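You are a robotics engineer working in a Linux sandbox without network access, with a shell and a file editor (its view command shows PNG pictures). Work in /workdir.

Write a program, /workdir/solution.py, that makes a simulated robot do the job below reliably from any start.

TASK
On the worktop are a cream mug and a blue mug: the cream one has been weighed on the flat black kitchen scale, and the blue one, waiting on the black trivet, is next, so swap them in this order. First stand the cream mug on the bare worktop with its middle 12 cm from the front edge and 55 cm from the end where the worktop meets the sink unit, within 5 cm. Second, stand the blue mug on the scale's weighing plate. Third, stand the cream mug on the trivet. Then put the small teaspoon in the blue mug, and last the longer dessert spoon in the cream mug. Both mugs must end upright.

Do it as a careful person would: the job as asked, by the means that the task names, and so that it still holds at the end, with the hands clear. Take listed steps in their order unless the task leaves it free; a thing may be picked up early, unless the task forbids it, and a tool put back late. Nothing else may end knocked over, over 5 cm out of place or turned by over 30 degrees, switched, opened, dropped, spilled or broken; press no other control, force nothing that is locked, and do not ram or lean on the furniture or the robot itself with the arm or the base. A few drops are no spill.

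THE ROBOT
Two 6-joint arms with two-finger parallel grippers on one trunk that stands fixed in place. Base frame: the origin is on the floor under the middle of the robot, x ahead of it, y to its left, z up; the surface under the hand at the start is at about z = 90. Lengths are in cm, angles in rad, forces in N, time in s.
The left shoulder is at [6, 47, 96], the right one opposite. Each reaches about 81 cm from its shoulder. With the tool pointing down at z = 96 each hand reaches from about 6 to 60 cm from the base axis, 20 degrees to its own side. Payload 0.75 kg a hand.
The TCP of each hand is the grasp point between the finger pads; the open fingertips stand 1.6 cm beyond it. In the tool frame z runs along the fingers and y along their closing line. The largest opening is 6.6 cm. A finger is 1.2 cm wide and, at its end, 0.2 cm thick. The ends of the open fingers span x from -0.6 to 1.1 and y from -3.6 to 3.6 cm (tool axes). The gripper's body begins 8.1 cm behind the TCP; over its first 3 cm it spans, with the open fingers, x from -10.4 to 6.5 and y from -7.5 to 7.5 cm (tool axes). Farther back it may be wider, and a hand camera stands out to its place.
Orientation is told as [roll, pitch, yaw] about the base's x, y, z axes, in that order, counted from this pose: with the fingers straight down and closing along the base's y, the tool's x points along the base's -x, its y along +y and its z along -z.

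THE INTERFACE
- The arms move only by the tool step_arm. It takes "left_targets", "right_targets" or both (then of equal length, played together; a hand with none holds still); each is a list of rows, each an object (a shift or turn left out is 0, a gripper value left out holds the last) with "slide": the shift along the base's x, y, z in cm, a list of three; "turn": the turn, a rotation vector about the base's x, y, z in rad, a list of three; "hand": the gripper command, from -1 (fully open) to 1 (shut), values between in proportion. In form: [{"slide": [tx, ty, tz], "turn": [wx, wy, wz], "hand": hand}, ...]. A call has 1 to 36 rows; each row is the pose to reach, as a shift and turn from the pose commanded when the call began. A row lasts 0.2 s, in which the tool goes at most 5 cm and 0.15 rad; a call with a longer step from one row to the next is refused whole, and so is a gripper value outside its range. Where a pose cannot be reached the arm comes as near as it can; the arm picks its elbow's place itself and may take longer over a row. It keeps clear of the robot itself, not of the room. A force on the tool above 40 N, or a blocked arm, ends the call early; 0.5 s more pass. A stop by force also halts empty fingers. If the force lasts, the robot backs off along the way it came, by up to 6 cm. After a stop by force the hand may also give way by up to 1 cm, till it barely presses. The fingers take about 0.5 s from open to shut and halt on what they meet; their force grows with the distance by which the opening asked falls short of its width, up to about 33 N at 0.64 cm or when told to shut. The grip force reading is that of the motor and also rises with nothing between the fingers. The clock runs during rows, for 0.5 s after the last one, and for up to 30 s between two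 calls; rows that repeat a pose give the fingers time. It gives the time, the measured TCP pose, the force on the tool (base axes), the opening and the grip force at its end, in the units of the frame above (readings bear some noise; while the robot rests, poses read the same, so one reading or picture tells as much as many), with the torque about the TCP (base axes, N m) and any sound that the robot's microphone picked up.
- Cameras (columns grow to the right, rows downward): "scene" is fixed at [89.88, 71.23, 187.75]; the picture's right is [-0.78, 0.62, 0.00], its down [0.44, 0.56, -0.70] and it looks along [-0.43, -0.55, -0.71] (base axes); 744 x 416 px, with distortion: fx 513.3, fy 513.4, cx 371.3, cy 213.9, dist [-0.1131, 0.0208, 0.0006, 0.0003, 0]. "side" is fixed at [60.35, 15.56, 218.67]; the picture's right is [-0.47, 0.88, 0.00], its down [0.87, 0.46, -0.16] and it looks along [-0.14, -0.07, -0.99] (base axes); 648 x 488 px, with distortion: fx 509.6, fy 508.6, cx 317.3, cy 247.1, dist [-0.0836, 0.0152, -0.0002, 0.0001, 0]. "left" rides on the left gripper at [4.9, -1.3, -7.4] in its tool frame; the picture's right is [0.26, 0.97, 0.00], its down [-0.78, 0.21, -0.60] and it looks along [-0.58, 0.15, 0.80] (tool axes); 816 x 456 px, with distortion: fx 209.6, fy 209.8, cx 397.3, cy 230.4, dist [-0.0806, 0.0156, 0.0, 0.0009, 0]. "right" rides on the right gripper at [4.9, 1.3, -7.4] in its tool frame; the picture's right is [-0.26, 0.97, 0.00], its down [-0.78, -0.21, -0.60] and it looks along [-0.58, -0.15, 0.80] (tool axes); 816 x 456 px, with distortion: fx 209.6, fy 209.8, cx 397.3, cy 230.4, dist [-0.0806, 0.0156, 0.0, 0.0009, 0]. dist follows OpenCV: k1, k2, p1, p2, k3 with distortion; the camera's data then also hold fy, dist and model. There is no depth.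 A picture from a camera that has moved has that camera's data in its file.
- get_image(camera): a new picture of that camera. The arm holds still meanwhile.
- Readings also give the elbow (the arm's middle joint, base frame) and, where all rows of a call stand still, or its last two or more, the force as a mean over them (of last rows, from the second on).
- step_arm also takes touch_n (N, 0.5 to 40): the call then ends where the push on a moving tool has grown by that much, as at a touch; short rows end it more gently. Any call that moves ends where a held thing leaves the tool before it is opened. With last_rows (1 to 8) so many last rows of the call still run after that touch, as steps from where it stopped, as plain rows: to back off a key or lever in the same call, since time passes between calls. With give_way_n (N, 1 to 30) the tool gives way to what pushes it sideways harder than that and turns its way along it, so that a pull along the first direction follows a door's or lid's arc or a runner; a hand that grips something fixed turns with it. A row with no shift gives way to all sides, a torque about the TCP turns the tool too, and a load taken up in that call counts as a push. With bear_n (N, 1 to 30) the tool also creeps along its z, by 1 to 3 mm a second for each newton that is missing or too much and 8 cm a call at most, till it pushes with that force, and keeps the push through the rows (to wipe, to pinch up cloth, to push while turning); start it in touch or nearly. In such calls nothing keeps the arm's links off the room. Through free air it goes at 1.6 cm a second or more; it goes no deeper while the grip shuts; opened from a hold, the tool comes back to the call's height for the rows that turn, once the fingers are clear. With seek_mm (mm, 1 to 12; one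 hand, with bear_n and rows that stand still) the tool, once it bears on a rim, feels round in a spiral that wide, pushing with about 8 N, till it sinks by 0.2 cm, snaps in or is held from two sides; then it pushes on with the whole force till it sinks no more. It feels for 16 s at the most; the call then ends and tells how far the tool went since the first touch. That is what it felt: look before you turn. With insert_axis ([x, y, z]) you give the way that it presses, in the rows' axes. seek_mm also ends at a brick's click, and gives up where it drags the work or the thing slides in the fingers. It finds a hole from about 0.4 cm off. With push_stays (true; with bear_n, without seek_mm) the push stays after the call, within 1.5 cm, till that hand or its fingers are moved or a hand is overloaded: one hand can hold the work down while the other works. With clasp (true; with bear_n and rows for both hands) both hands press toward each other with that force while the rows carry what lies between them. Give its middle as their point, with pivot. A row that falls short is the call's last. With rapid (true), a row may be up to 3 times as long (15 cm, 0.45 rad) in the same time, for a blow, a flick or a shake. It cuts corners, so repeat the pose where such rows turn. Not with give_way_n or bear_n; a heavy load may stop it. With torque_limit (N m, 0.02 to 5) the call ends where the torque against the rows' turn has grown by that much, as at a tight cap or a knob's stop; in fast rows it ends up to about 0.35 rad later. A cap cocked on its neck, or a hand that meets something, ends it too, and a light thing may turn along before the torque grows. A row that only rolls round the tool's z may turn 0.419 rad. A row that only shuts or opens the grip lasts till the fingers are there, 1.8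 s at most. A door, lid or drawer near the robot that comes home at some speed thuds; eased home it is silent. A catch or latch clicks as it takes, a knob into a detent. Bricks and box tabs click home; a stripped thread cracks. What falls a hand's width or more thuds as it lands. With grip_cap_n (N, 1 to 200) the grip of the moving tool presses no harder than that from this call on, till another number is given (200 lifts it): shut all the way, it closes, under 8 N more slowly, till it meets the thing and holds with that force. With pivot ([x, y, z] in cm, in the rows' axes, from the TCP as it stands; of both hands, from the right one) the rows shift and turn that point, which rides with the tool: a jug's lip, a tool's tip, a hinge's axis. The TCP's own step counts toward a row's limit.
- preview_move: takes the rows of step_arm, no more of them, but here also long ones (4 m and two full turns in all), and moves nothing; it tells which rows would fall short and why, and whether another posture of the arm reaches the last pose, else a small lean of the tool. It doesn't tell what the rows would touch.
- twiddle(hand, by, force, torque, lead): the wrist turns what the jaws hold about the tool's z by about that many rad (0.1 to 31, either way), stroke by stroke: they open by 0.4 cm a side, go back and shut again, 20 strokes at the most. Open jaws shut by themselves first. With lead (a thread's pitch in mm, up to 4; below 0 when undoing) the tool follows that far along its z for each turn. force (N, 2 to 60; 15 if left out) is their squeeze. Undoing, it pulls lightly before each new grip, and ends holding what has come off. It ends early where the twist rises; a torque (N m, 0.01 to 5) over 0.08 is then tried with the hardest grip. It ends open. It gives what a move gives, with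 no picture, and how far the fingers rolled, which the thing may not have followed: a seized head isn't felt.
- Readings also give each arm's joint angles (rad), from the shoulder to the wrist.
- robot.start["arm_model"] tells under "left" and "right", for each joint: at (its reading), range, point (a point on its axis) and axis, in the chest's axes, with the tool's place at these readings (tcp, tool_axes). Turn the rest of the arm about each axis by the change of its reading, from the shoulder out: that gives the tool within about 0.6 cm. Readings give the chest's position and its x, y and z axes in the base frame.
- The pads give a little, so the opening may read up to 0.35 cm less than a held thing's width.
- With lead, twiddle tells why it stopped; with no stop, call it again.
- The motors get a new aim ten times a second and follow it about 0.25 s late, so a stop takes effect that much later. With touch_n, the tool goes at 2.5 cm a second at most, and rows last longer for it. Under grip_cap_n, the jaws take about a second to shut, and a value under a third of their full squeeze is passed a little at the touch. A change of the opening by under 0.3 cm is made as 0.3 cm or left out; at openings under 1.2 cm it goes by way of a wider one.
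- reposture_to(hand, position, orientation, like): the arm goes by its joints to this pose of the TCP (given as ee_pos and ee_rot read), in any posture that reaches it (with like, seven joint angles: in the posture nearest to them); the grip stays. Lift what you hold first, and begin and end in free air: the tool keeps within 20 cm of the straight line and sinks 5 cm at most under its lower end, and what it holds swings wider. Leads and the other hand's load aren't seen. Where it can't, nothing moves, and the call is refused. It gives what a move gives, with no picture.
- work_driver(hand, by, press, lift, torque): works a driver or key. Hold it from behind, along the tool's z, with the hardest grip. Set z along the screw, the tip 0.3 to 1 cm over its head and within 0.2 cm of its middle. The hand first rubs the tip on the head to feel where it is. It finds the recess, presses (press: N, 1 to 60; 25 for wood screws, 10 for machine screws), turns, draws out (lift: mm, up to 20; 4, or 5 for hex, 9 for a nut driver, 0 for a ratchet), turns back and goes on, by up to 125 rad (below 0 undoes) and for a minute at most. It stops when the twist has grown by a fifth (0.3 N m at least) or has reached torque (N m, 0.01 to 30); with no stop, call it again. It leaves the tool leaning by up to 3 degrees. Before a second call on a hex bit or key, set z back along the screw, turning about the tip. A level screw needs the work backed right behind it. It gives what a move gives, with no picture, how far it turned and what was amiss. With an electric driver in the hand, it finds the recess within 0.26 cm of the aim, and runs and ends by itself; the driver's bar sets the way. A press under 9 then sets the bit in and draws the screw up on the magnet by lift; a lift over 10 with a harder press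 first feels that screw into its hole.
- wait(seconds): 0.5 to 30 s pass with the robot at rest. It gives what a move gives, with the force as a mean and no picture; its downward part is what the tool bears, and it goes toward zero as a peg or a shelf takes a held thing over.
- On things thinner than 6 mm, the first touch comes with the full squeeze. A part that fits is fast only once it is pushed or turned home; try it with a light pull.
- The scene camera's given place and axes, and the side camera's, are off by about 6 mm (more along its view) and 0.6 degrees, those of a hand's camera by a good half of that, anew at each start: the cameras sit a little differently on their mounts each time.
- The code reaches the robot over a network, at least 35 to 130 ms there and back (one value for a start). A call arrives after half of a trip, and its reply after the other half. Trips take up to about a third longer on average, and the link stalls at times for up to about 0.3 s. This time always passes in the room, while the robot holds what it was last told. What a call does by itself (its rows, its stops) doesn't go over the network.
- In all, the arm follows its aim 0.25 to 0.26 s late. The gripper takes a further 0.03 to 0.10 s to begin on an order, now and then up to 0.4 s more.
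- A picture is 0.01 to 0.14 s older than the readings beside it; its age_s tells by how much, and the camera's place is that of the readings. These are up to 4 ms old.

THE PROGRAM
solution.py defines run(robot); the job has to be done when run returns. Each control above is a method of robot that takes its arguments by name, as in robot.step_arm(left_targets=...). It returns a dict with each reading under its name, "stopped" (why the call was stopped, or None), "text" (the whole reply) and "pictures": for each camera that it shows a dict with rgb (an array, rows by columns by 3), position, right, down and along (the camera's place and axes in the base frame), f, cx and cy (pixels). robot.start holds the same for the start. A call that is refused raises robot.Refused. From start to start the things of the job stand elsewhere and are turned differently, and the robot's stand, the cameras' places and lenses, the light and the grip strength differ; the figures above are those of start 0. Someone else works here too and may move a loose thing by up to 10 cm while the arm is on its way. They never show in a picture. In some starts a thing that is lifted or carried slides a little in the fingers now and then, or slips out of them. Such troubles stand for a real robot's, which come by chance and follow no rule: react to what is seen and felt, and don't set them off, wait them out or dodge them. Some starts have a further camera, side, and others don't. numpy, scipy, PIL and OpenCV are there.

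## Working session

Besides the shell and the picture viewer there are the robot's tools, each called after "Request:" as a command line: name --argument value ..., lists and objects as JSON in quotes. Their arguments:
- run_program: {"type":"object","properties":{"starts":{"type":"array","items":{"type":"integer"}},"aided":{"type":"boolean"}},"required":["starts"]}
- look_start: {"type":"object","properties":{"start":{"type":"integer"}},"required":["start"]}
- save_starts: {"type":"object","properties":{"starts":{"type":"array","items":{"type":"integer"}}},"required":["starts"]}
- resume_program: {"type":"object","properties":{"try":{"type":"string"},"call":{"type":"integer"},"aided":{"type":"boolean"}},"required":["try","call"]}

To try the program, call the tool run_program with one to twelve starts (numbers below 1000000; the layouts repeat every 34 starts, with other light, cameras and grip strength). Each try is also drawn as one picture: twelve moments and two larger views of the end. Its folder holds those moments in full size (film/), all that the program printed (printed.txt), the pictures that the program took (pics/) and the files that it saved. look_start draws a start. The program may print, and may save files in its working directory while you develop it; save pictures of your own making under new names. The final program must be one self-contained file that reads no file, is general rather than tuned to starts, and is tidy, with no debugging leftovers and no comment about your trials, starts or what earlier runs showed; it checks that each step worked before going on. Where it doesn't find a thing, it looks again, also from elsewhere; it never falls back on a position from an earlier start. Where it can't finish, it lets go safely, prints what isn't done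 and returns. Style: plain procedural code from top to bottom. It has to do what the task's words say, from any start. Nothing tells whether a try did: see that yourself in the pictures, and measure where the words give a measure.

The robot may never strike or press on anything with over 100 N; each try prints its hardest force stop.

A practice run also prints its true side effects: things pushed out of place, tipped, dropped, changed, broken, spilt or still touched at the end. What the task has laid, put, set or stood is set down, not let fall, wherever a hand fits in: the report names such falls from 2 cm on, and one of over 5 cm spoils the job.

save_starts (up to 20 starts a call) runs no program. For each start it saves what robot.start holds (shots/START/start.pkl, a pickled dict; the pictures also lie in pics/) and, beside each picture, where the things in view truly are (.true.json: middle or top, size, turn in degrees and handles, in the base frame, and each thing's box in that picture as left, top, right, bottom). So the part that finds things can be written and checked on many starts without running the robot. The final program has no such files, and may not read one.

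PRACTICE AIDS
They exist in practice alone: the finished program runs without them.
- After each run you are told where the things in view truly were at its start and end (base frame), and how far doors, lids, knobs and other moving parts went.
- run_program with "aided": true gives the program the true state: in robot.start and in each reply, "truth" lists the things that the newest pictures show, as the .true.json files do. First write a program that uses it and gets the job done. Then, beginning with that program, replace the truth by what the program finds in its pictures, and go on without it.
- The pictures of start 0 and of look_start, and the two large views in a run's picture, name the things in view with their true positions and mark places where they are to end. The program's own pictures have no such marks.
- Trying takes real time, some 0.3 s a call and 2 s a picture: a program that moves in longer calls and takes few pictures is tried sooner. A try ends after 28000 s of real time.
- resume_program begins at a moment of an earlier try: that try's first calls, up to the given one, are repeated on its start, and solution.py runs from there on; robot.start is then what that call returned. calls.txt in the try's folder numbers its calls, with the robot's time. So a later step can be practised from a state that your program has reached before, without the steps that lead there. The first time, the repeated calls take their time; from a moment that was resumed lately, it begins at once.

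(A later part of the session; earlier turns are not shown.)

```bash
cd /workdir && wc -l src/*.py && cat src/a_head.py src/b_geom.py src/c_arm.py
```

```text
   48 src/a_head.py
  223 src/b_geom.py
  289 src/c_arm.py
  360 src/d_see.py
  456 src/e_job.py
 1376 total
"""Swap two mugs between a kitchen scale and a trivet, then put a spoon in each.

The speckle of the worktop serves as a map: every hand picture is matched to it, which
gives the true pose of the hand and calibrates the arm. Things are found by fitting their
shapes to the pictures. Mugs are carried by a pinch on the rim, spoons by the handle's end.
Lengths are in cm and angles in rad, in the base frame.
"""
import cv2
import numpy as np
from scipy.ndimage import maximum_filter1d
from scipy.optimize import least_squares
from scipy.spatial.transform import Rotation

HANDS = ("left", "right")
UP = np.array([0.0, 0.0, 1.0])
TOP = 90.0                          # height of the worktop
AREA = (14, 92, -70, 76)            # mapped part of its plane: x from, x to, y from, y to
CELL = 0.2                          # cell size of the speckle map

JOINTS = [0, 1, 3, 4, 5, 6]         # the readings that belong to real joints
TOOL_DOWN = np.diag([-1.0, 1.0, -1.0])
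FULL_OPENING = 6.6
FINGERTIP = 1.6                     # how far the fingers stand beyond the grasp point
FINGER_OUTLINE = np.array([[0.94, 4.32, -0.5], [0.52, 3.33, 1.6], [-0.45, 3.3, 1.6], [-0.82, 3.3, -0.5]])
FINGER = np.array([[[0.8, -0.15, 1.8], [-0.8, -0.15, 1.8], [-0.8, 0.5, 1.8], [0.8, 0.5, 1.8]],
                   [[2.9, -0.15, -8.5], [-3.8, -0.15, -8.5], [-3.8, 4.6, -8.5], [2.9, 4.6, -8.5]]])     # as a wedge
GRIPPER = np.array([[0, -3.5, -4.5, 2.0], [0, 3.5, -4.5, 2.0], [0, -5.5, -9.6, 2.4], [0, 5.5, -9.6, 2.4],
                    [4.9, 0, -8.3, 2.8], [-7.6, 0, -10.5, 3.2], [-11, 0, -13.5, 3.6], [-3, 0, -10, 2.6], [0, 0, -15, 3.5],
                    [0, 0, -20, 3.5], [0, 0, 0, 1.6]])         # as balls: x, y, z in the tool frame, radius
SAFE_HEIGHT = 114.0                 # at which a hand clears the mugs and the spoons in them

MUGS = ("cream mug", "blue mug")
MUG_RADIUS, MUG_WALL, MUG_HEIGHT, MUG_FLOOR, MUG_HANDLE = 3.9, 0.4, 9.5, 1.0, 7.7
MUG_MIDDLE = 0.9                    # from its axis toward its handle
STANDS = ("scale", "trivet")
STAND_HEIGHT = 1.8
CARRYING_HEIGHT = 94.2              # of a mug's foot
SCALE_BODY = np.array([[-12.8, -8.5], [9.2, 8.5]])             # corners, from the middle of its plate
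TRIVET_RADIUS = 9.0
SPOONS = {"dessert spoon": 18.9, "teaspoon": 14.0}             # their lengths
SPOON_GRIP = 11.8                   # from the tip of the bowl
PARKING = (12.0, 55.0)              # from the front edge and from the sink end


class Trouble(Exception):
    """A step cannot be done."""


# ---------------------------------------------------------------- geometry and cameras

def turn(vector):
    return Rotation.from_rotvec(vector).as_matrix()


def turn_of(matrix):
    return Rotation.from_matrix(matrix).as_rotvec()


def level(angle):
    """Level unit vector(s) at this heading."""
    return np.stack([np.cos(angle), np.sin(angle), np.zeros_like(angle)], -1)


def wrap(angle):
    return (angle + np.pi) % (2 * np.pi) - np.pi


def at_height(xy, z):
    xy = np.asarray(xy, float)[..., :2]
    return np.concatenate([xy, np.full(xy.shape[:-1] + (1,), z)], -1)


def length(vectors):
    return np.linalg.norm(vectors, axis=-1)


def blur(image, sigma):
    return cv2.GaussianBlur(image, (0, 0), sigma)


def sample(image, pixels):
    """Values of an image at an array of (column, row) positions."""
    grid = pixels.reshape(len(pixels), -1, 2).astype(np.float32)
    values = cv2.remap(image, grid, None, cv2.INTER_LINEAR, borderMode=cv2.BORDER_REPLICATE)
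    return values.reshape(pixels.shape[:-1] + image.shape[2:])


def climb(score, guesses, spread, rounds=7, tries=150):
    """Maximise a vectorised score by a narrowing random search from some guesses. Gives the place and its score."""
    random = np.random.default_rng(0)
    best, spread = np.atleast_2d(guesses), np.array(spread, float)
    for _ in range(rounds):
        around = np.resize(best, (tries + 8 * len(best), len(spread)))
        trials = np.r_[best, around + spread * random.standard_normal(around.shape)]
        scores = score(trials)
        best, spread = trials[np.argsort(-scores)[:len(best) // 3 + 1]], spread * 0.6
    return best[0], scores.max()


def camera_of(picture):
    u, _, vt = np.linalg.svd(np.array([picture["right"], picture["down"], picture["along"]], float))
    return {"rgb": np.ascontiguousarray(picture["rgb"], np.uint8), "axes": u @ vt,
            "position": np.array(picture["position"], float),
            "focal": np.array([picture["f"], picture.get("fy", picture["f"])], float),
            "centre": np.array([picture["cx"], picture["cy"]], float),
            "dist": np.array(picture.get("dist", np.zeros(5)), float)}


def shifted(camera, change):
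    """The camera turned by change[:3] and moved by change[3:]."""
    return dict(camera, axes=camera["axes"] @ turn(change[:3]).T, position=camera["position"] + change[3:])


def project(camera, points):
    local = (points - camera["position"]) @ camera["axes"].T
    depth = np.maximum(local[..., 2], 1e-3)
    x, y = local[..., 0] / depth, local[..., 1] / depth
    k1, k2, p1, p2, k3 = camera["dist"]
    r2 = np.minimum(x * x + y * y, 9.0)
    gain = 1 + r2 * (k1 + r2 * (k2 + r2 * k3))
    bent = np.stack([x * gain + 2 * p1 * x * y + p2 * (r2 + 2 * x * x),
                     y * gain + 2 * p2 * x * y + p1 * (r2 + 2 * y * y)], -1)
    return np.clip(bent * camera["focal"] + camera["centre"], -3000, 3000)


def in_picture(camera, pixels):
    rows, columns = camera["rgb"].shape[:2]
    return ((pixels > 1) & (pixels < [columns - 2, rows - 2])).all(-1)


def on_worktop(position, rays):
    return position[:2] + rays[..., :2] * (TOP - position[2]) / np.minimum(rays[..., 2:], -1e-3)


def grid_of(box, cell, z):
    """Middles of the cells of a level box; rows run along x and columns along y."""
    xs = np.arange(box[0] + cell / 2, box[1], cell)
    ys = np.arange(box[2] + cell / 2, box[3], cell)
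    return at_height(np.stack(np.meshgrid(xs, ys, indexing="ij"), -1), z)


def gray_of(camera):
    return cv2.cvtColor(camera["rgb"], cv2.COLOR_RGB2GRAY).astype(np.float32)


# ---------------------------------------------------------------- true camera poses from the speckle

def speckle(camera, box):
    """The fine pattern of the worktop as seen from above, at unit contrast; zero out of view."""
    pixels = project(camera, grid_of(box, CELL / 2, TOP))
    image = cv2.resize(sample(gray_of(camera), pixels), None, fx=0.5, fy=0.5, interpolation=cv2.INTER_AREA)
    fine = blur(image, 0.6) - blur(image, 2.0)
    return fine / np.sqrt(blur(fine * fine, 3) + 0.7) * in_picture(camera, pixels[::2, ::2])


def speckle_matches(camera, chart, search, box, step=3.0):
    """Patches of a picture: where its pose puts them, where the map has them, and how well they match."""
    pattern = speckle(camera, box)
    size, margin, stride = round(5.0 / CELL), round(search / CELL), round(step / CELL)
    chart = np.pad(chart, margin)[round((box[0] - AREA[0]) / CELL):, round((box[2] - AREA[2]) / CELL):]
    found = []
    for i in range(0, pattern.shape[0] - size, stride):
        for j in range(0, pattern.shape[1] - size, stride):
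            patch = pattern[i:i + size, j:j + size]
            if patch.std() < 0.6 or not patch.all():
                continue
            window = chart[i:i + size + 2 * margin, j:j + size + 2 * margin]
            fit = cv2.matchTemplate(window, patch, cv2.TM_CCORR) / (patch.size * patch.std())
            _, peak, _, (column, row) = cv2.minMaxLoc(fit)
            if peak < 0.36 or min(row, column) == 0 or max(row, column) == 2 * margin:
                continue
            near = fit[row - 1:row + 2, column - 1:column + 2]
            skew = (near[2, 0] + near[0, 2] - near[2, 2] - near[0, 0]) / 4
            bend = np.array([[2 * peak - near[0, 1] - near[2, 1], skew], [skew, 2 * peak - near[1, 0] - near[1, 2]]])
            if np.linalg.eigvalsh(bend)[0] < 0.06 * peak:
                continue
            fraction = np.linalg.solve(bend, [near[2, 1] - near[0, 1], near[1, 2] - near[1, 0]]) / 2
            seen = np.array([box[0], box[2]]) + (np.array([i, j]) + size / 2) * CELL
            found.append([*seen, *(seen + (np.array([row, column]) - margin + fraction) * CELL), peak])
    found = np.array(found).reshape(-1, 5)
    return found[:, :2], found[:, 2:4], found[:, 4]


def box_seen(camera):
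    """The part of the map that is near enough to a camera for its speckle to show."""
    x, y = np.round(camera["position"][:2])
    reach = 200 if camera["position"][2] > TOP + 60 else 45
    return max(AREA[0], x - reach), min(AREA[1], x + reach), max(AREA[2], y - reach), min(AREA[3], y + reach)


def slant_noise(rays):
    """Relative uncertainty of a point on the worktop that is seen along these rays."""
    return (0.6 + 0.25 * (length(rays) / rays[:, 2]) ** 2)[:, None]


def register(camera, chart, searches):
    """The camera at the pose where its picture matches the map, or None."""
    random = np.random.default_rng(0)
    prior = 1 / np.repeat([0.08, 1.5], 3)
    change = np.zeros(6)
    for search in searches:
        current = shifted(camera, change)
        seen, true, quality = speckle_matches(current, chart, search, box_seen(camera))
        if len(seen) < 6:
            return None
        rays = at_height(seen, TOP) - current["position"]
        noise, rays = slant_noise(rays), rays @ turn(change[:3])

        def miss(x):
            return (on_worktop(camera["position"] + x[3:], rays @ turn(x[:3]).T) - true) / noise

        error = miss(change)
        slope = np.stack([(miss(change + 1e-4 * v) - error) / 1e-4 for v in np.eye(6)], -1)
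        triples = random.choice(len(seen), (400, 3), p=quality ** 4 / (quality ** 4).sum())
        a, b = slope[triples].reshape(-1, 6, 6) / 0.1, error[triples].reshape(-1, 6, 1) / 0.1
        steps = -np.linalg.solve(a.mT @ a + np.diag(prior ** 2), a.mT @ b + (prior ** 2 * change)[:, None])[..., 0]
        tolerance = 0.15 + 0.05 * search
        left = length(error + np.einsum("nij,kj->kni", slope, steps))
        best = np.argmax(np.maximum(1 - (left / tolerance) ** 2, 0) @ quality)
        good, change = left[best] < tolerance, change + steps[best]
        for _ in range(2):
            fit = least_squares(lambda x: np.r_[miss(x)[good].ravel() / 0.05, x * prior], change, loss="soft_l1")
            change = fit.x
            good = length(miss(change)) < tolerance
    if good.sum() < max(12, 0.5 * len(good)):
        return None
    return dict(shifted(camera, change), doubt=4 * np.linalg.inv(fit.jac.T @ fit.jac))


def adjust_together(given, tools):
    """Poses of all cameras at which their views of the worktop agree and stray least from those given."""
    changes = {name: np.zeros(6) for name in given}
    for searches in ((6, 1.6), (0.8,)):
        scene = shifted(given["scene"], changes["scene"])
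        chart, pairs = speckle(scene, AREA), {}
        for name in sorted(set(given) - {"scene"}):
            camera = register(shifted(given[name], changes[name]), chart, searches)
            if camera is None:
                continue
            changes[name] = np.r_[turn_of(camera["axes"].T @ given[name]["axes"]),
                                  camera["position"] - given[name]["position"]]
            seen, true, _ = speckle_matches(camera, chart, 0.8, box_seen(camera), 3.0 if name in tools else 5.0)
            good = length(seen - true) < 0.35
            own = at_height(seen[good], TOP) - camera["position"]
            other = at_height(true[good], TOP) - scene["position"]
            pairs[name] = own @ turn(changes[name][:3]), other @ turn(changes["scene"][:3]), 0.03 * slant_noise(own)
        names = ["scene", *pairs]

        def misses(vector):
            trial = dict(zip(names, vector.reshape(-1, 6)))
            place = {name: given[name]["position"] + trial[name][3:] for name in names}
            size = (place["scene"][2] - TOP) / (scene["position"][2] - TOP)
            parts = []
            for name, (own, other, noise) in pairs.items():
                gap = (on_worktop(place[name], own @ turn(trial[name][:3]).T)
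                       - on_worktop(place["scene"], other @ turn(trial["scene"][:3]).T))
                parts.append((gap / noise / size).ravel())
            for name, x in trial.items():
                if name in tools:
                    lever = tools[name] - given[name]["position"]
                    parts += [x[:3] / 0.05, (x[3:] + turn(x[:3]) @ lever - lever) / 0.4]
                else:
                    parts += [x[:3] / 0.007, given[name]["axes"] @ x[3:] / [0.5, 0.5, 0.9]]
            return np.concatenate(parts)

        fit = least_squares(misses, np.concatenate([changes[name] for name in names]), loss="soft_l1", f_scale=2,
                            x_scale=np.tile(np.repeat([0.01, 1], 3), len(names)))
        changes.update(zip(names, fit.x.reshape(-1, 6)))
    return {name: shifted(given[name], changes[name]) for name in names}


# ---------------------------------------------------------------- the arms

def new_arm(start, hand):
    """Model and state of an arm.

    errors holds six joint offsets and the turn and shift of the camera on its mount, then a shift of the map.
    grip is the true grasp point in the frame of the tool that carries the camera.
    """
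    model, chest = start["arm_model"][hand], np.array(start["chest position"], float)
    axes = np.array(model["axis"], float)[JOINTS]
    arm = {"at": np.array(model["at"])[JOINTS], "range": np.array(model["range"])[JOINTS],
           "axes": axes / length(axes)[:, None], "points": np.array(model["point"])[JOINTS] + chest,
           "tcp": np.array(model["tcp"]) + chest,
           "tool": Rotation.from_matrix(np.array(model["tool_axes"]).T).as_matrix(),
           "errors": np.zeros(15), "doubt": np.diag(np.repeat([0.012, 0.05, 0.006, 0.3, 0.3], 3) ** 2),
           "grip": np.zeros(3), "fingertips": [], "lag bias": np.zeros((2, 6)), "load": 0.0, "adrift": 0}
    arm["shoulder"] = arm["points"][1]
    take_reading(arm, start, hand)
    arm["command"] = arm["joints"] + lag_limits(arm, arm["joints"]).mean(0)
    camera = camera_of(start["pictures"][hand])
    position, rotation = chain(arm, arm["joints"])[:2]
    arm["mount"] = rotation.T @ (camera["position"] - position), camera["axes"] @ rotation
    return arm


def take_reading(arm, reply, hand):
    arm["joints"] = np.array(reply[hand + "_joint angles"], float)[JOINTS]
    arm["opening"] = reply[hand + "_width"]


def chain(arm, joints):
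    """Position and rotation of the tool, and axes and points of the joints, by the nominal model."""
    rotation, shift, axes, points = np.eye(3), np.zeros(3), [], []
    for axis, point, step in zip(arm["axes"], arm["points"], turn(arm["axes"] * (joints - arm["at"])[:, None])):
        axes.append(rotation @ axis)
        points.append(rotation @ point + shift)
        shift, rotation = shift + rotation @ (point - step @ point), rotation @ step
    return rotation @ arm["tcp"] + shift, rotation @ arm["tool"], np.array(axes), np.array(points)


def true_chain(arm, joints, point):
    """As chain, but calibrated, and for a given point of the tool."""
    errors = arm["errors"]
    position, rotation, axes, points = chain(arm, joints + errors[:6])
    position = position + rotation @ errors[9:12] + errors[12:]
    rotation = rotation @ turn(errors[6:9])
    return position + rotation @ point, rotation, axes, points


def pose(arm):
    """True position of the grasp point and true rotation of the tool."""
    return true_chain(arm, arm["joints"], arm["grip"])[:2]


def solve(arm, position, rotation, joints):
    """Joint readings near the given ones that put the grasp point at this pose, and by how much they miss it."""
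    for _ in range(40):
        here, facing, axes, points = true_chain(arm, joints, arm["grip"])
        miss = np.r_[position - here, 20 * turn_of(rotation @ facing.T)]
        if length(miss) < 0.01:
            break
        slope = np.vstack([np.cross(axes, here - points).T, 20 * axes.T])
        step = np.linalg.solve(slope.T @ slope + np.diag([0.5, 0.5, 0.5, 8, 0.5, 8]), slope.T @ miss)
        joints = np.clip(joints + np.clip(step, -0.3, 0.3), *joint_limits(arm))
    return joints, max(length(miss[:3]), length(miss[3:]) / 4)


def joint_limits(arm):
    """Limits with a margin. The elbow keeps a bend, as friction reads as a large force on a stretched arm."""
    low, high = arm["range"][:, 0] + 0.02, arm["range"][:, 1] - 0.02
    low[2] = 0.8
    return low, high


def heading_to(arm, point):
    return np.arctan2(point[1] - arm["shoulder"][1], point[0] - arm["shoulder"][0])


def reach_to(arm, point):
    return length(point[:2] - arm["shoulder"][:2])


def facing(arm, point, tilt, roll=0.0):
    """Rotation of a tool at this point whose fingers lean outward by tilt from straight down."""
    return turn(UP * heading_to(arm, point)) @ turn([0, -tilt, 0]) @ turn(UP * roll) @ TOOL_DOWN


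def posture(arm, position, rotation):
    """Joint readings for a pose, with the elbow up and the forearm unrolled, and their miss."""
    heading = heading_to(arm, position)
    local = turn(-UP * heading) @ rotation
    tilt = np.arctan2(local[0, 2], -local[2, 2])
    roll = turn_of(turn([0, tilt, 0]) @ local @ TOOL_DOWN)[2]
    sign = np.sign(arm["axes"][:, 2])
    guess = np.array([heading * sign[0], 0.2, 1.3, 0, np.pi - 1.5 - tilt, roll * sign[5]])
    guess[3:] -= arm["errors"][3:6]
    return solve(arm, position, rotation, guess)


def can_reach(arm, position, rotation):
    return posture(arm, position, rotation)[1] < 0.15


def lag_limits(arm, joints):
    """How far each joint's command must lead it to move it backward (row 0) or forward (row 1).

    Friction holds the shoulder and the elbow back in proportion to the weight that they lift.
    """
    position, _, _, points = chain(arm, joints)
    tool, elbow, wrist = (reach_to(arm, point) for point in (position, points[2], points[4]))
    elbow = np.copysign(elbow, joints[1] + 0.2)
    limits = np.array([[-1.5, -0.75 * (tool + wrist) / 2, -0.62 * ((tool + wrist) / 2 - elbow), -3, -5, -5],
                       [1.5, 2, 1, 3, 5, 5]])
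    limits[:, [1, 2, 4]] -= arm["load"] * np.array([[0.25], [0.1]]) * [tool, tool - elbow, 3 * (tool - wrist)]
    return limits / 1000 + arm["lag bias"]


def path_to(arm, position, rotation, speed):
    """Joint readings, one set a row, on an easy way round the shoulder to a pose."""
    start, here = arm["joints"], pose(arm)[0]
    goal = posture(arm, position, rotation)[0]
    swing = turn_of(rotation @ pose(arm)[1].T)
    count = int(1.5 * max(length(position - here) / speed, np.abs(goal - start).max() / (0.06 * speed),
                          length(swing) / (0.035 * speed))) + 1
    first, last = (np.array([heading_to(arm, p), reach_to(arm, p), p[2]]) for p in (here, position))
    path = []
    for share in (1 - np.cos(np.linspace(0, np.pi, count + 1)[1:-1])) / 2:
        heading, reach, z = first + share * (last - first)
        between = start + share * (goal - start)
        point = at_height(arm["shoulder"] + reach * level(heading), z)
        path.append(solve(arm, point, true_chain(arm, between, arm["grip"])[1], between)[0])
    return path + [goal]


def commands_for(arm, path):
    """Joint commands that make the soft joints follow a path, in steps that a row allows."""
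    commands, before = [arm["command"]], arm["joints"]
    lag = np.clip(arm["command"] - before, *(lag_limits(arm, before) + [[-0.006], [0.006]]))
    for joints in path:
        limits, step = lag_limits(arm, joints), joints - before
        moving = np.abs(step) > 0.002
        lag = np.where(moving, np.where(step > 0, limits[1], limits[0]), lag)
        before = np.where(moving, joints, before)
        previous, command = commands[-1], before + lag
        (p0, r0), (p1, r1) = chain(arm, previous)[:2], chain(arm, command)[:2]
        parts = int(max(length(p1 - p0) / 4.5, length(turn_of(r1 @ r0.T)) / 0.135)) + 1
        commands += [previous + (command - previous) * (k + 1) / parts for k in range(parts)]
    return commands[1:]


def step(world, hand, rows, **options):
    reply = world["robot"].step_arm(**{hand + "_targets": rows}, **options)
    for name, arm in world["arms"].items():
        take_reading(arm, reply, name)
    return reply


def follow(world, hand, path, free):
    """Run along a path. Gives why the arm stopped early, or None.

    Where a free move ends tells how the joints lag or, after a stop, what the robot takes to be commanded.
    """
    arm = world["arms"][hand]
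    commands = commands_for(arm, path)
    commands.append(commands[-1])
    approach = path[-1] - ([arm["joints"]] + path)[int(0.6 * len(path))]
    for first in range(0, len(commands), 36):
        origin, base = chain(arm, arm["command"])[:2]
        part = commands[first:first + 36]
        rows = [{"slide": (p - origin).tolist(), "turn": turn_of(r @ base.T).tolist()}
                for p, r, _, _ in (chain(arm, command) for command in part)]
        stopped = step(world, hand, rows)["stopped"]
        arm["command"] = part[-1]
        if stopped:
            arm["command"], arm["adrift"] = arm["joints"], 2
            return stopped
    if free and arm["adrift"]:
        arm["command"], arm["adrift"] = arm["command"] + arm["joints"] - path[-1], arm["adrift"] - 1
    elif free:
        surprise = np.clip(arm["command"] - arm["joints"] - lag_limits(arm, arm["joints"]), -0.015, 0.015)
        for joint in (0, 1, 2, 4):
            if abs(approach[joint]) > 0.002:
                side = int(approach[joint] > 0)
                arm["lag bias"][side, joint] += 0.7 * surprise[side, joint]
    return None


def move(world, hand, position, rotation, speed=3.5, within=None, free=True):
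    """Bring the grasp point to a true pose; with within, correct till it is that near.

    free is False where the way may end against something. A far-reaching arm that friction has stopped
    goes on more slowly. Gives why the arm stopped early, or None.
    """
    arm = world["arms"][hand]
    for _ in range(4):
        stopped = follow(world, hand, path_to(arm, position, rotation, speed), free)
        if stopped and "force" in stopped and arm["joints"][2] < 1.1 and speed > 0.6:
            speed /= 2
        elif stopped or within is None or length(pose(arm)[0] - position) < within:
            break
    return stopped


def set_opening(world, hand, opening):
    step(world, hand, [{"hand": float(np.clip(1 - 2 * opening / FULL_OPENING, -1, 1))}])


# ---------------------------------------------------------------- taking pictures

def hand_view(world, hand, picture):
    """A hand camera's picture with its true pose. A match with the map also improves the arm's calibration."""
    arm = world["arms"][hand]
    position, rotation, axes, points = true_chain(arm, arm["joints"], arm["mount"][0])
    expected = dict(camera_of(picture), position=position, axes=arm["mount"][1] @ rotation.T, hand=hand)
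    camera = (register(expected, world["map"], (1.6, 0.8)) if arm.get("calibrated") else None) \
        or register(expected, world["map"], (6, 1.6, 0.8))
    if camera is not None:
        lever = position - true_chain(arm, arm["joints"], np.zeros(3))[0]
        slope = np.block([[axes.T, rotation, np.zeros((3, 6))],
                          [np.cross(axes, position - points).T, np.cross(rotation.T, lever).T, rotation, np.eye(3)]])
        surprise = np.r_[turn_of(camera["axes"].T @ expected["axes"]), camera["position"] - position]
        doubt = arm["doubt"] + np.diag(np.repeat([0.001, 0.003, 0.002, 0.01, 0.05], 3) ** 2)
        noise = camera["doubt"] + np.diag(np.repeat([0.001, 0.03], 3) ** 2)
        gain = doubt @ slope.T @ np.linalg.inv(slope @ doubt @ slope.T + noise)
        arm["errors"], arm["doubt"] = arm["errors"] + gain @ surprise, doubt - gain @ slope @ doubt
        arm["calibrated"] = True
        position, rotation = true_chain(arm, arm["joints"], arm["mount"][0])[:2]
    camera = dict(expected, position=position, axes=arm["mount"][1] @ rotation.T, matched=camera is not None)
    if arm["opening"] > FULL_OPENING - 0.1 and len(arm["fingertips"]) < 7:
        find_fingertips(arm, camera)
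    return camera


def find_fingertips(arm, camera):
    """Fit the outline of the open fingers, to learn where they are from the camera."""
    origin, rotation = true_chain(arm, arm["joints"], np.zeros(3))[:2]
    image = blur(np.log(gray_of(camera) + 8), 0.8)

    def contrast(shifts):
        total = 0
        for side in (-1, 1):
            corners = project(camera, (FINGER_OUTLINE * [1, side, 1] + shifts[:, None]) @ rotation.T + origin)
            runs = np.diff(corners, axis=1)[:, :, None]
            outward = side * runs[..., ::-1] * [-1, 1] / length(runs)[..., None]
            edge = corners[:, :-1, None] + runs * np.linspace(0.08, 0.92, 10)[:, None]
            total = total + np.tanh(sample(image, edge + outward) - sample(image, edge - outward)).mean((1, 2))
        return total / 2

    shift, score = climb(contrast, [0.33, 0, 0.1], [0.35] * 3, 8, 500)
    if score > 0.3:
        arm["fingertips"].append(np.r_[shift, score])
        fits = np.array(arm["fingertips"])
        arm["grip"] = np.median(fits[fits[:, 3] > 0.85 * fits[:, 3].max(), :3], axis=0)


def look(world, name):
    """A new picture of a camera, with its true pose."""
    picture = world["robot"].get_image(camera=name)["pictures"][name]
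    if name in HANDS:
        return prepared(world, hand_view(world, name, picture))
    return prepared(world, dict(world["fixed"][name], rgb=camera_of(picture)["rgb"]))


def look_round(world, *hands):
    """New pictures of these hands' cameras and of the fixed ones."""
    return [look(world, name) for name in (*hands, *world["fixed"])]


def speckle_map(cameras):
    patterns = np.array([speckle(camera, AREA) for camera in cameras])
    return (patterns.sum(0) / np.sqrt(np.maximum((patterns != 0).sum(0), 1) ** 1.75)).astype(np.float32)


def set_up(robot):
    """Calibrate the cameras and the arms from the first pictures. Gives the world and those views."""
    start = robot.start
    pictures = dict(start["pictures"])
    for name in ("scene", *HANDS):
        if name not in pictures:
            pictures[name] = robot.get_image(camera=name)["pictures"][name]
    given = {name: camera_of(picture) for name, picture in pictures.items()}
    cameras = adjust_together(given, {hand: np.array(start[hand + "_ee_pos"]) for hand in HANDS})
    world = {"robot": robot, "fixed": {name: camera for name, camera in cameras.items() if name not in HANDS},
             "arms": {hand: new_arm(dict(start, pictures=pictures), hand) for hand in HANDS}, "things": {}}
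    world["map"] = speckle_map(world["fixed"].values())
    views = [*world["fixed"].values(), *(hand_view(world, hand, pictures[hand]) for hand in HANDS)]
    return world, [prepared(world, view) for view in views]
```

```bash
cd /workdir && cat src/d_see.py
```

```text
# ---------------------------------------------------------------- finding things in the pictures

def ball_points(balls):
    sphere = np.array([level(a) * np.cos(b) + UP * np.sin(b)
                       for a in np.arange(10) * np.pi / 5 for b in (-1.2, -0.6, 0, 0.6, 1.2)])
    balls = np.array(balls)
    return (balls[:, None, :3] + balls[:, None, 3:] * sphere).reshape(-1, 3)


def blank(view, mask, points):
    """Strike from a mask what the convex body with these points covers."""
    points = points[(points - view["position"]) @ view["axes"][2] > 0.2]
    if len(points) > 2:
        cv2.fillConvexPoly(mask, cv2.convexHull(project(view, points).astype(np.int32)), 0)


def prepared(world, view):
    """A view with a mask of what the robot leaves free, and with its brightness, yellowness and redness
    as measured against the worktop."""
    free = np.pad(np.ones(np.subtract(view["rgb"].shape[:2], 4), np.float32), 2)
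    for hand, arm in world["arms"].items():
        position, rotation, _, points = true_chain(arm, arm["joints"], arm["grip"])
        for side in (1, -1):
            finger = (np.linspace(*FINGER, 12).reshape(-1, 3) + [0, arm["opening"] / 2, 0]) * [1, side, 1]
            blank(view, free, finger @ rotation.T + position)
        if view.get("hand") != hand:
            blank(view, free, ball_points(balls_at(position, rotation)[:-2]))
            corners = [points[1] - 15 * UP, points[1], points[2], points[4], position - 12 * rotation[:, 2]]
            for a, b in zip(corners, corners[1:]):
                blank(view, free, ball_points([[*a, 6], [*b, 6]]))
    mix = np.array([[0.3, 0.5, 0.2], [0.5, 0.5, -1], [1, -1, 0]], np.float32)
    colour = np.log(blur(view["rgb"].astype(np.float32), 0.6) + 12) @ mix.T
    pixels = project(view, grid_of((34, 74, -40, 40), 1.0, TOP))
    worktop = sample(colour, pixels)[sample(free, pixels) > 0.5]
    if len(worktop) > 20:
        colour -= np.median(worktop[worktop[:, 0] >= np.percentile(worktop[:, 0], 30)], axis=0)
    return dict(view, free=free, colour=colour)


def steps_across(view, free, lines):
    """Mean change of colour from the right to the left of short lines in space, and whether each is in sight."""
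    pixels = project(view, lines)
    along = np.gradient(pixels, axis=-2)
    gap = 0.7 + 0.13 * view["focal"][0] / length(lines - view["position"])[..., None]
    normal = gap * along[..., ::-1] * [1, -1] / (length(along)[..., None] + 1e-6)
    steps = sample(view["colour"], pixels + normal) - sample(view["colour"], pixels - normal)
    return steps.mean(-2), sample(free, pixels).min(-1)


def sharpness(steps):
    """How plainly colour steps stand out from the grain, from 0 to 1."""
    strength = (steps ** 2) @ np.array([1 / 0.2, 1 / 0.06, 1 / 0.06], np.float32) ** 2
    return strength / (1 + strength)


def first_edge(views, lines):
    """The middle of the first of these parallel lines that shows as an edge along most of its length, or None."""
    steps, seen = zip(*(steps_across(view, view["free"], lines) for view in views))
    sharp = sharpness(1.5 * np.array(steps)) * seen
    pieces = maximum_filter1d(sharp, 5, axis=1).sum(0) / np.maximum(np.sum(seen, 0), 1)
    plain = np.minimum(pieces, 0.7).sum(1) / (np.max(seen, 0).sum(1) + 1)
    if plain.max() < 0.33:
        return None
    first = np.argmax(plain > 0.8 * plain.max())
    near = slice(max(first - 3, 0), first + 12)
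    return np.average(lines[near].mean((1, 2)), 0, sharp[:, near].sum((0, 2)) ** 3)


def locate_worktop(world, views):
    """Find the front edge of the worktop, and its end at the sink unit."""
    edge = first_edge(views, grid_of((AREA[0], 42, -48, 36), 0.2, TOP)[::-1].reshape(140, -1, 30, 3))
    if edge is None:
        return False
    lines = grid_of((0, 40, 26, AREA[3]), 0.2, TOP).swapaxes(0, 1).reshape(250, -1, 25, 3)
    end = first_edge(views, lines + [edge[0] + 1, 0, 0])
    if end is not None:
        world["edge"], world["end"] = edge[0], end[1]
    return end is not None


def free_of_mugs(world, view, names):
    """The mask of a view without what these mugs hide."""
    free = view["free"].copy()
    for mug in (world["things"][name] for name in names if name in world["things"]):
        ring = (MUG_RADIUS + 0.4) * level(np.arange(16) * np.pi / 8)
        blank(view, free, mug["at"] + np.r_[ring, ring + (MUG_HEIGHT + 0.4) * UP])
        blank(view, free, ball_points(mug_balls(mug)[1] + np.outer([-2, 2.5], [0, 0, 1, 0])))
    return free


def search_box(world):
    return np.round([world["edge"] - 1, world["edge"] - 1, world["end"], world["end"]]) + [0, 49, -100, -2]


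def placed(points, poses):
    """Points turned by the yaw and moved to the x and y of each pose."""
    turned = np.einsum("nij,...j->n...i", turn(poses[:, 2:] * UP), points)
    return turned + at_height(poses, 0).reshape(-1, *[1] * (points.ndim - 1), 3)


def pose_of(thing):
    """Its x, y and yaw, as a list of one pose."""
    return at_height([thing["at"]], thing["yaw"])


def stand_outline(name):
    """The upper edge of the scale or the trivet as short lines, counterclockwise."""
    angles = np.linspace(0, 2 * np.pi, 80, endpoint=False)
    if name == "trivet":
        return (TRIVET_RADIUS * level(angles)).reshape(16, 5, 3)
    (x0, y0), (x1, y1) = SCALE_BODY
    corners = at_height([[x0, y0], [x1, y0], [x1, y1], [x0, y1], [x0, y0]], 0)
    return np.concatenate([np.linspace(a, b, 24)[2:-2] for a, b in zip(corners, corners[1:])]).reshape(16, 5, 3)


def locate_stand(world, name, views):
    """Find the scale or the trivet as a dark shape on the worktop, then fit its outline."""
    things, other = world["things"], STANDS[1 - STANDS.index(name)]
    outline = stand_outline(name) + (TOP + STAND_HEIGHT - 0.2) * UP
    outward = np.cross(np.gradient(outline, axis=1), UP)
    outward /= length(outward)[..., None]
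    masks = [free_of_mugs(world, view, MUGS) for view in views]

    def darkness(poses):
        total = 0
        for view, free in zip(views, masks):
            inner, outer = (project(view, placed((outline + gap * outward)[:, 2], poses)) for gap in (-1.5, 2.5))
            darker = sample(view["colour"], outer)[..., 0] - sample(view["colour"], inner)[..., 0]
            total = total + ((np.tanh(darker / 0.5) - 0.4) * sample(free, inner) * sample(free, outer)).sum(1)
        return total

    def edges(poses):
        rim, sums = placed(outline, poses), []
        for view, free in zip(views, masks):
            steps, seen = steps_across(view, free, rim)
            seen = seen * (gap_to_stand(world, other, rim[:, :, 2]) > 2)
            sums.append([(sharpness(0.7 * steps) * seen).sum(1), seen.sum(1)])
        sharp, seen = np.sum(sums, axis=0)
        return sharp / (seen + 3)

    def fit(poses):
        return edges(poses) + 0.1 / (1 + length(poses[:, :2] - before[:2]) ** 2)

    before = pose_of(things[name])[0]
    poses = grid_of((-12, 12, -12, 12), 1.2, 0).reshape(-1, 3) + before
    poses = poses[gap_to_stand(world, other, poses) > 5]
    best, score = climb(fit, [before, *poses[np.argsort(-darkness(poses))[:10]]], [0.6, 0.6, 0.06], 6, 60)
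    DBG.append((name, best, score))
    if score > 0.42:
        things[name] = {"at": at_height(best, TOP + STAND_HEIGHT), "yaw": best[2]}
    return score > 0.42


def feet_at(world, places):
    """Where the feet of mugs at these level places would be: on a stand or on the worktop."""
    places = at_height(places, TOP)
    gaps = [gap_to_stand(world, name, places) if name in world["things"] else -np.ones(len(places)) for name in STANDS]
    return places + np.outer(np.min(gaps, axis=0) < 0, STAND_HEIGHT * UP)


def mug_tint(view, name):
    """How much each pixel has the colour of a mug, from 0 to 1."""
    bright, yellow, red = np.moveaxis(view["colour"], -1, 0)
    cream = np.minimum(np.maximum((yellow - np.clip(red, -0.03, 0) - 0.04) / 0.13, (bright - 0.2) / 0.3),
                       (bright + 0.9) / 0.4)
    return np.clip(cream if name == "cream mug" else (-yellow - 0.1) / 0.3, 0, 1)


def round_mugs(view, feet, around, radius, height):
    """Points round upright mugs. around is -1 to 1 over the wall that faces the camera, and 1 to 3 behind."""
    toward = (view["position"] - feet).reshape(-1, *[1] * np.ndim(around), 3)
    half = np.arccos(np.minimum(MUG_RADIUS / length(toward[..., :2]), 0.99))
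    angle = np.arctan2(toward[..., 1], toward[..., 0]) + np.where(around <= 1, around * half,
                                                                   half + (around - 1) * (np.pi - half))
    return view["position"] - toward + radius[..., None] * level(angle) + height[..., None] * UP


def mug_colouring(view, tint, free, feet):
    """Mean tint on the walls of mugs at these feet and just round them, and how much of the wall shows."""
    around, height = np.meshgrid(np.linspace(-0.7, 0.7, 4), [1.2, 3.5, 6, 8.3])
    wall = project(view, round_mugs(view, feet, around.ravel(), np.array(MUG_RADIUS), height.ravel()))
    around, height = np.array([[-1, -1, -1, -0.4, 0.4, 1, 1, 1, 1.6, 2, 2.4], [8, 4, 0, 0, 0, 0, 4, 8, 9.5, 9.5, 9.5]])
    halo = project(view, round_mugs(view, feet, around, np.array(MUG_RADIUS + 1.2), height))
    toward = view["position"] - feet - MUG_HEIGHT * UP
    seen = sample(free, wall) * (length(toward[:, :2]) / length(toward))[:, None]
    return (sample(tint, wall) * seen).mean(1), (sample(tint, halo) * sample(free, halo)).mean(1), seen.mean(1)


def mug_edges(view, free, feet):
    """Summed sharpness of the outlines of mugs at these feet, and how much of the outlines shows."""
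    rise, sweep, ones = np.linspace(0.6, 9.3, 15), np.linspace(-0.93, 0.93, 15), np.ones(15)
    around, radius, height = np.array([
        [-ones, MUG_RADIUS * ones, rise], [ones, MUG_RADIUS * ones, rise], [sweep, (MUG_RADIUS - 0.1) * ones, 0.2 * ones],
        [sweep + 2, MUG_RADIUS * ones, MUG_HEIGHT * ones],
        [sweep, (MUG_RADIUS - 0.3) * ones, MUG_HEIGHT * ones]]).swapaxes(0, 1).reshape(3, 15, 5)
    steps, seen = steps_across(view, free, round_mugs(view, feet, around, radius, height))
    return (sharpness(0.6 * steps) * seen).sum(1), seen.sum(1)


def handle_heading(world, views, tints, masks, foot, before):
    """The heading at which a mug's handle shows. Where it is hidden, the nearest to that known before, or None."""
    yaws = np.arange(72) * np.pi / 36
    loop = np.array([[4.9, 0, 8.0], [5.7, 0, 7.7], [6.4, 0, 6.9], [6.9, 0, 5.4], [6.5, 0, 3.8], [5.5, 0, 2.4]])
    points = placed(np.array([loop, loop + [2.2, 0, 0]]), np.c_[np.tile(foot[:2], (72, 1)), yaws]) + foot[2] * UP
    score, ring = 0, (MUG_RADIUS + 0.2) * level(yaws)
    for view, tint, free in zip(views, tints, masks):
        free, pixels = free.copy(), project(view, points)
        blank(view, free, foot + np.r_[ring - MUG_HEIGHT * UP, ring + MUG_HEIGHT * UP])
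        behind = on_worktop(view["position"], points[:, 0] - view["position"])
        seen = sample(free, pixels)[:, 0] * (behind[..., 0] > world["edge"] + 1)
        on, beyond = sample(tint * free, pixels).swapaxes(0, 1)
        score = score + np.maximum(((on - 0.2 - 0.7 * beyond) * seen).sum(1), -0.4)
    score = (score + np.roll(score, 1) + np.roll(score, -1)) / 3
    liking = np.cos(yaws - before["yaw"]) if before else 0
    if score.max() > 0.8:
        return wrap(yaws[np.argmax(score + 0.4 * liking)])
    return before and wrap(yaws[np.argmax(np.minimum(score, 0) + 1.5 * liking)])


def locate_mug(world, name, views):
    """Find an upright mug by its colour, then fit its outline."""
    things, other = world["things"], MUGS[1 - MUGS.index(name)]
    tints, masks = [mug_tint(view, name) for view in views], [view["free"] for view in views]

    def colouring(feet, tints=tints):
        wall, halo, seen = np.array([mug_colouring(*seen, feet) for seen in zip(views, tints, masks)]).swapaxes(0, 1)
        return (wall - halo * seen).sum(0) / (seen.sum(0) + 0.15)

    def fit(places):
        feet = feet_at(world, places)
        sharp, seen = np.sum([mug_edges(view, free, feet) for view, free in zip(views, masks)], axis=0)
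        return sharp / (seen + 2) + 0.4 * colouring(feet)

    feet = feet_at(world, grid_of(search_box(world), 1.0, TOP).reshape(-1, 3))
    feet = feet[np.argsort(-colouring(feet))[:40]]
    if other in things:
        in_front = [length(things[other]["at"] - view["position"]) < length(feet[0] - view["position"]) for view in views]
        masks = [free_of_mugs(world, view, [other] if hides else []) for view, hides in zip(views, in_front)]
    before = things.get(name)
    place, score = climb(fit, np.r_[feet, [before["at"] if before else feet[0]]][:, :2], [0.4, 0.4], 6, 80)
    foot = feet_at(world, [place])[0]
    own, foreign = (colouring(foot[None], [mug_tint(view, mug) for view in views])[0] for mug in (name, other))
    DBG.append((name, foot, score, own, foreign))
    if score < 0.64 or own < max(foreign, 0) + 0.03:
        return False
    yaw = handle_heading(world, views, tints, masks, foot, before)
    if yaw is not None:
        things[name] = {"at": foot, "yaw": yaw}
    return yaw is not None


def spoon_shape(along, aside, beyond=0.0):
    """Points of a spoon of unit length whose handle runs from the tip of the bowl along x.

    aside is 0 on its spine and 1 or -1 on its outline; beyond lies farther out by that much.
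    """
    half = np.interp(along, [0, 0.015, 0.04, 0.1, 0.18, 0.25, 0.3, 0.36, 0.75],
                     [0, 0.034, 0.055, 0.09, 0.103, 0.09, 0.06, 0.014, 0.028])
    height = np.interp(along, [0, 0.3, 0.45, 0.7, 1], [0.07, 0.06, 0.095, 0.07, 0.015])
    return np.stack([along, aside * (half + beyond), height], -1)


def laid(shape, ends):
    """The points of a shape for spoons that lie between these ends: x and y of the tip, x and y of the other end."""
    along = at_height(ends[:, 2:] - ends[:, :2], 0)
    axes = np.stack([along, np.cross(UP, along), np.outer(length(along), UP)], 1)
    return np.einsum("nij,...i->n...j", axes, shape) + at_height(ends, TOP).reshape(-1, *[1] * (shape.ndim - 1), 3)


def oddness(world, view, free):
    """Maps, 1 cm over the worktop, of how much it differs from its surroundings (0 to 1), and where it is bare."""
    grid = grid_of(search_box(world), CELL / 2, TOP + 1)
    pixels = project(view, grid)
    colour = cv2.resize(sample(view["colour"], pixels), None, fx=0.5, fy=0.5, interpolation=cv2.INTER_AREA)[..., :2]
    dark = cv2.dilate(cv2.erode((colour[..., 0] < -0.7).astype(np.uint8), np.ones((23, 23))), np.ones((29, 29)))
    rays = grid[::2, ::2] - view["position"]
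    bare = (sample(free, pixels[::2, ::2]) * (dark == 0) * (length(rays) < 52)
            * (on_worktop(view["position"], rays)[..., 0] > world["edge"] + 0.5)).astype(np.float32)
    colour, weight = blur(colour, 0.7), bare
    for reach in np.array([4, 2.5, 2]) / CELL:
        ground = blur(colour * weight[..., None], reach) / (blur(weight, reach)[..., None] + 1e-4)
        strength = length((colour - ground) / np.float32([0.28, 0.04])) ** 2
        weight = bare / (1 + strength) ** 3
    return np.pad(np.dstack([bare * strength / (1 + strength), bare])[1:-1, 1:-1], [(1, 1), (1, 1), (0, 0)])


def best_spoon(world, view, free):
    """The ends of the plainest spoon in a hand's view, and whether it is plain enough and wholly in sight."""
    chart, corner = oddness(world, view, free), search_box(world)[::2]
    along = np.r_[np.linspace(0.04, 0.29, 6), np.linspace(0.38, 0.97, 12)]
    tips = np.array([[x, y, z] for x, z in ((0.04, 0.07), (0.97, 0.02)) for y in (-0.014, 0, 0.014)])
    on = np.r_[spoon_shape(along, 0.5), spoon_shape(along, -0.5), tips]
    off = np.r_[spoon_shape(along, 1, 0.025), spoon_shape(along, -1, 0.025), tips * [1.15, 1, 1] - [0.075, 0, 0]]
    along = np.r_[np.linspace(0, 0.32, 24), np.linspace(0.37, 0.99, 36)].reshape(10, 6)
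    outline = np.r_[spoon_shape(along, 1), spoon_shape(along, -1)]
    past_end = grid_of((1.03, 1.19, -0.06, 0.06), 0.04, 0.04).reshape(-1, 3)

    def charted(shape, ends):
        cells = (on_worktop(view["position"] - UP, laid(shape, ends) - view["position"]) - corner) / CELL - 0.5
        return np.moveaxis(sample(chart, cells[..., ::-1]), -1, 0)

    def contrast(ends):
        (odd_on, bare_on), (odd_off, bare_off) = charted(on, ends), charted(off, ends)
        return (odd_on * bare_off - odd_off * bare_on).mean(1)

    def fit(ends):
        steps, seen = steps_across(view, free, laid(outline, ends))
        score = contrast(ends) + (sharpness(0.7 * steps) * seen).mean(1) - 0.6 * charted(past_end, ends)[0].mean(1)
        return score * (length(ends[:, 2:] - ends[:, :2]) / 16) ** 0.25

    blobs = blur(chart[..., 0], 0.8 / CELL)[::4, ::4]
    peaks = np.column_stack(np.unravel_index(np.argsort(-blobs, axis=None)[:50], blobs.shape))
    bowls = (4 * peaks + 0.5) * CELL + corner
    ways = np.concatenate([size * level(np.arange(0, 6.28, 0.06))[:, :2] for size in SPOONS.values()])
    ends = (np.tile(bowls, 2)[:, None] + np.c_[-0.17 * ways, 0.83 * ways]).reshape(-1, 4)
    best, score = climb(fit, ends[np.argsort(-contrast(ends))[:30]], [0.6] * 4, 8)
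    in_sight = sample(view["free"], project(view, laid(np.array([past_end, past_end - [1.1, 0, 0]]), best[None])))
    DBG.append(("spoon", best, score, in_sight.mean(-1).min(), length(best[2:] - best[:2])))
    return best, score > 0.72 and in_sight.mean(-1).min() > 0.4


def locate_spoon(world, name, views):
    """Find a spoon that lies on the worktop near a hand's camera. Its length tells it from the other."""
    things, along = world["things"], np.linspace(-0.05, 1.1, 20)
    for view in (view for view in views if "hand" in view):
        free = free_of_mugs(world, view, MUGS)
        for stand in STANDS:
            rim = placed(stand_outline(stand).reshape(-1, 3) * 1.04, pose_of(things[stand]))[0]
            blank(view, free, np.r_[rim + TOP * UP, rim + (TOP + STAND_HEIGHT) * UP])
        for _ in SPOONS:
            ends, plain = best_spoon(world, view, free)
            way = ends[2:] - ends[:2]
            if plain and abs(length(way) - SPOONS[name]) < 2:
                tip = ends[:2] + way * 0.3 * (1 - SPOONS[name] / length(way))
                things[name] = {"at": at_height(tip, TOP), "yaw": np.arctan2(way[1], way[0])}
                return True
            blank(view, free, laid(np.r_[spoon_shape(along, 1, 0.05), spoon_shape(along, -1, 0.05)], ends[None])[0])
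    return False


def spoon_shows_in(world, name, view):
    """Whether something thin crosses the plain far wall inside a mug."""
    mouth = world["things"][name]["at"] + MUG_HEIGHT * UP
    away = mouth - view["position"]
    arcs = np.linspace(1.2, 2.9, 8)[:, None, None] * level(np.arctan2(away[1], away[0]) + np.linspace(-1.9, 1.9, 80))
    pixels = project(view, mouth + arcs)
    colour = sample(view["colour"], pixels)
    detail = length(colour - cv2.GaussianBlur(colour, (15, 1), 2)) * sample(view["free"], pixels)
    strength = np.percentile(maximum_filter1d(detail, 9, axis=1), 65, axis=0)[6:-6]
    DBG.append((name, 0, strength.max(), np.median(strength), sample(view["free"], pixels).mean()))
    return strength.max() > 0.025 + 1.4 * np.median(strength)


def locate(world, name, views):
    """Look for a thing in these views and note where it is. Tells whether it was found."""
    if name == "worktop":
        return locate_worktop(world, views)
    return (locate_mug if name in MUGS else locate_stand if name in STANDS else locate_spoon)(world, name, views)
```

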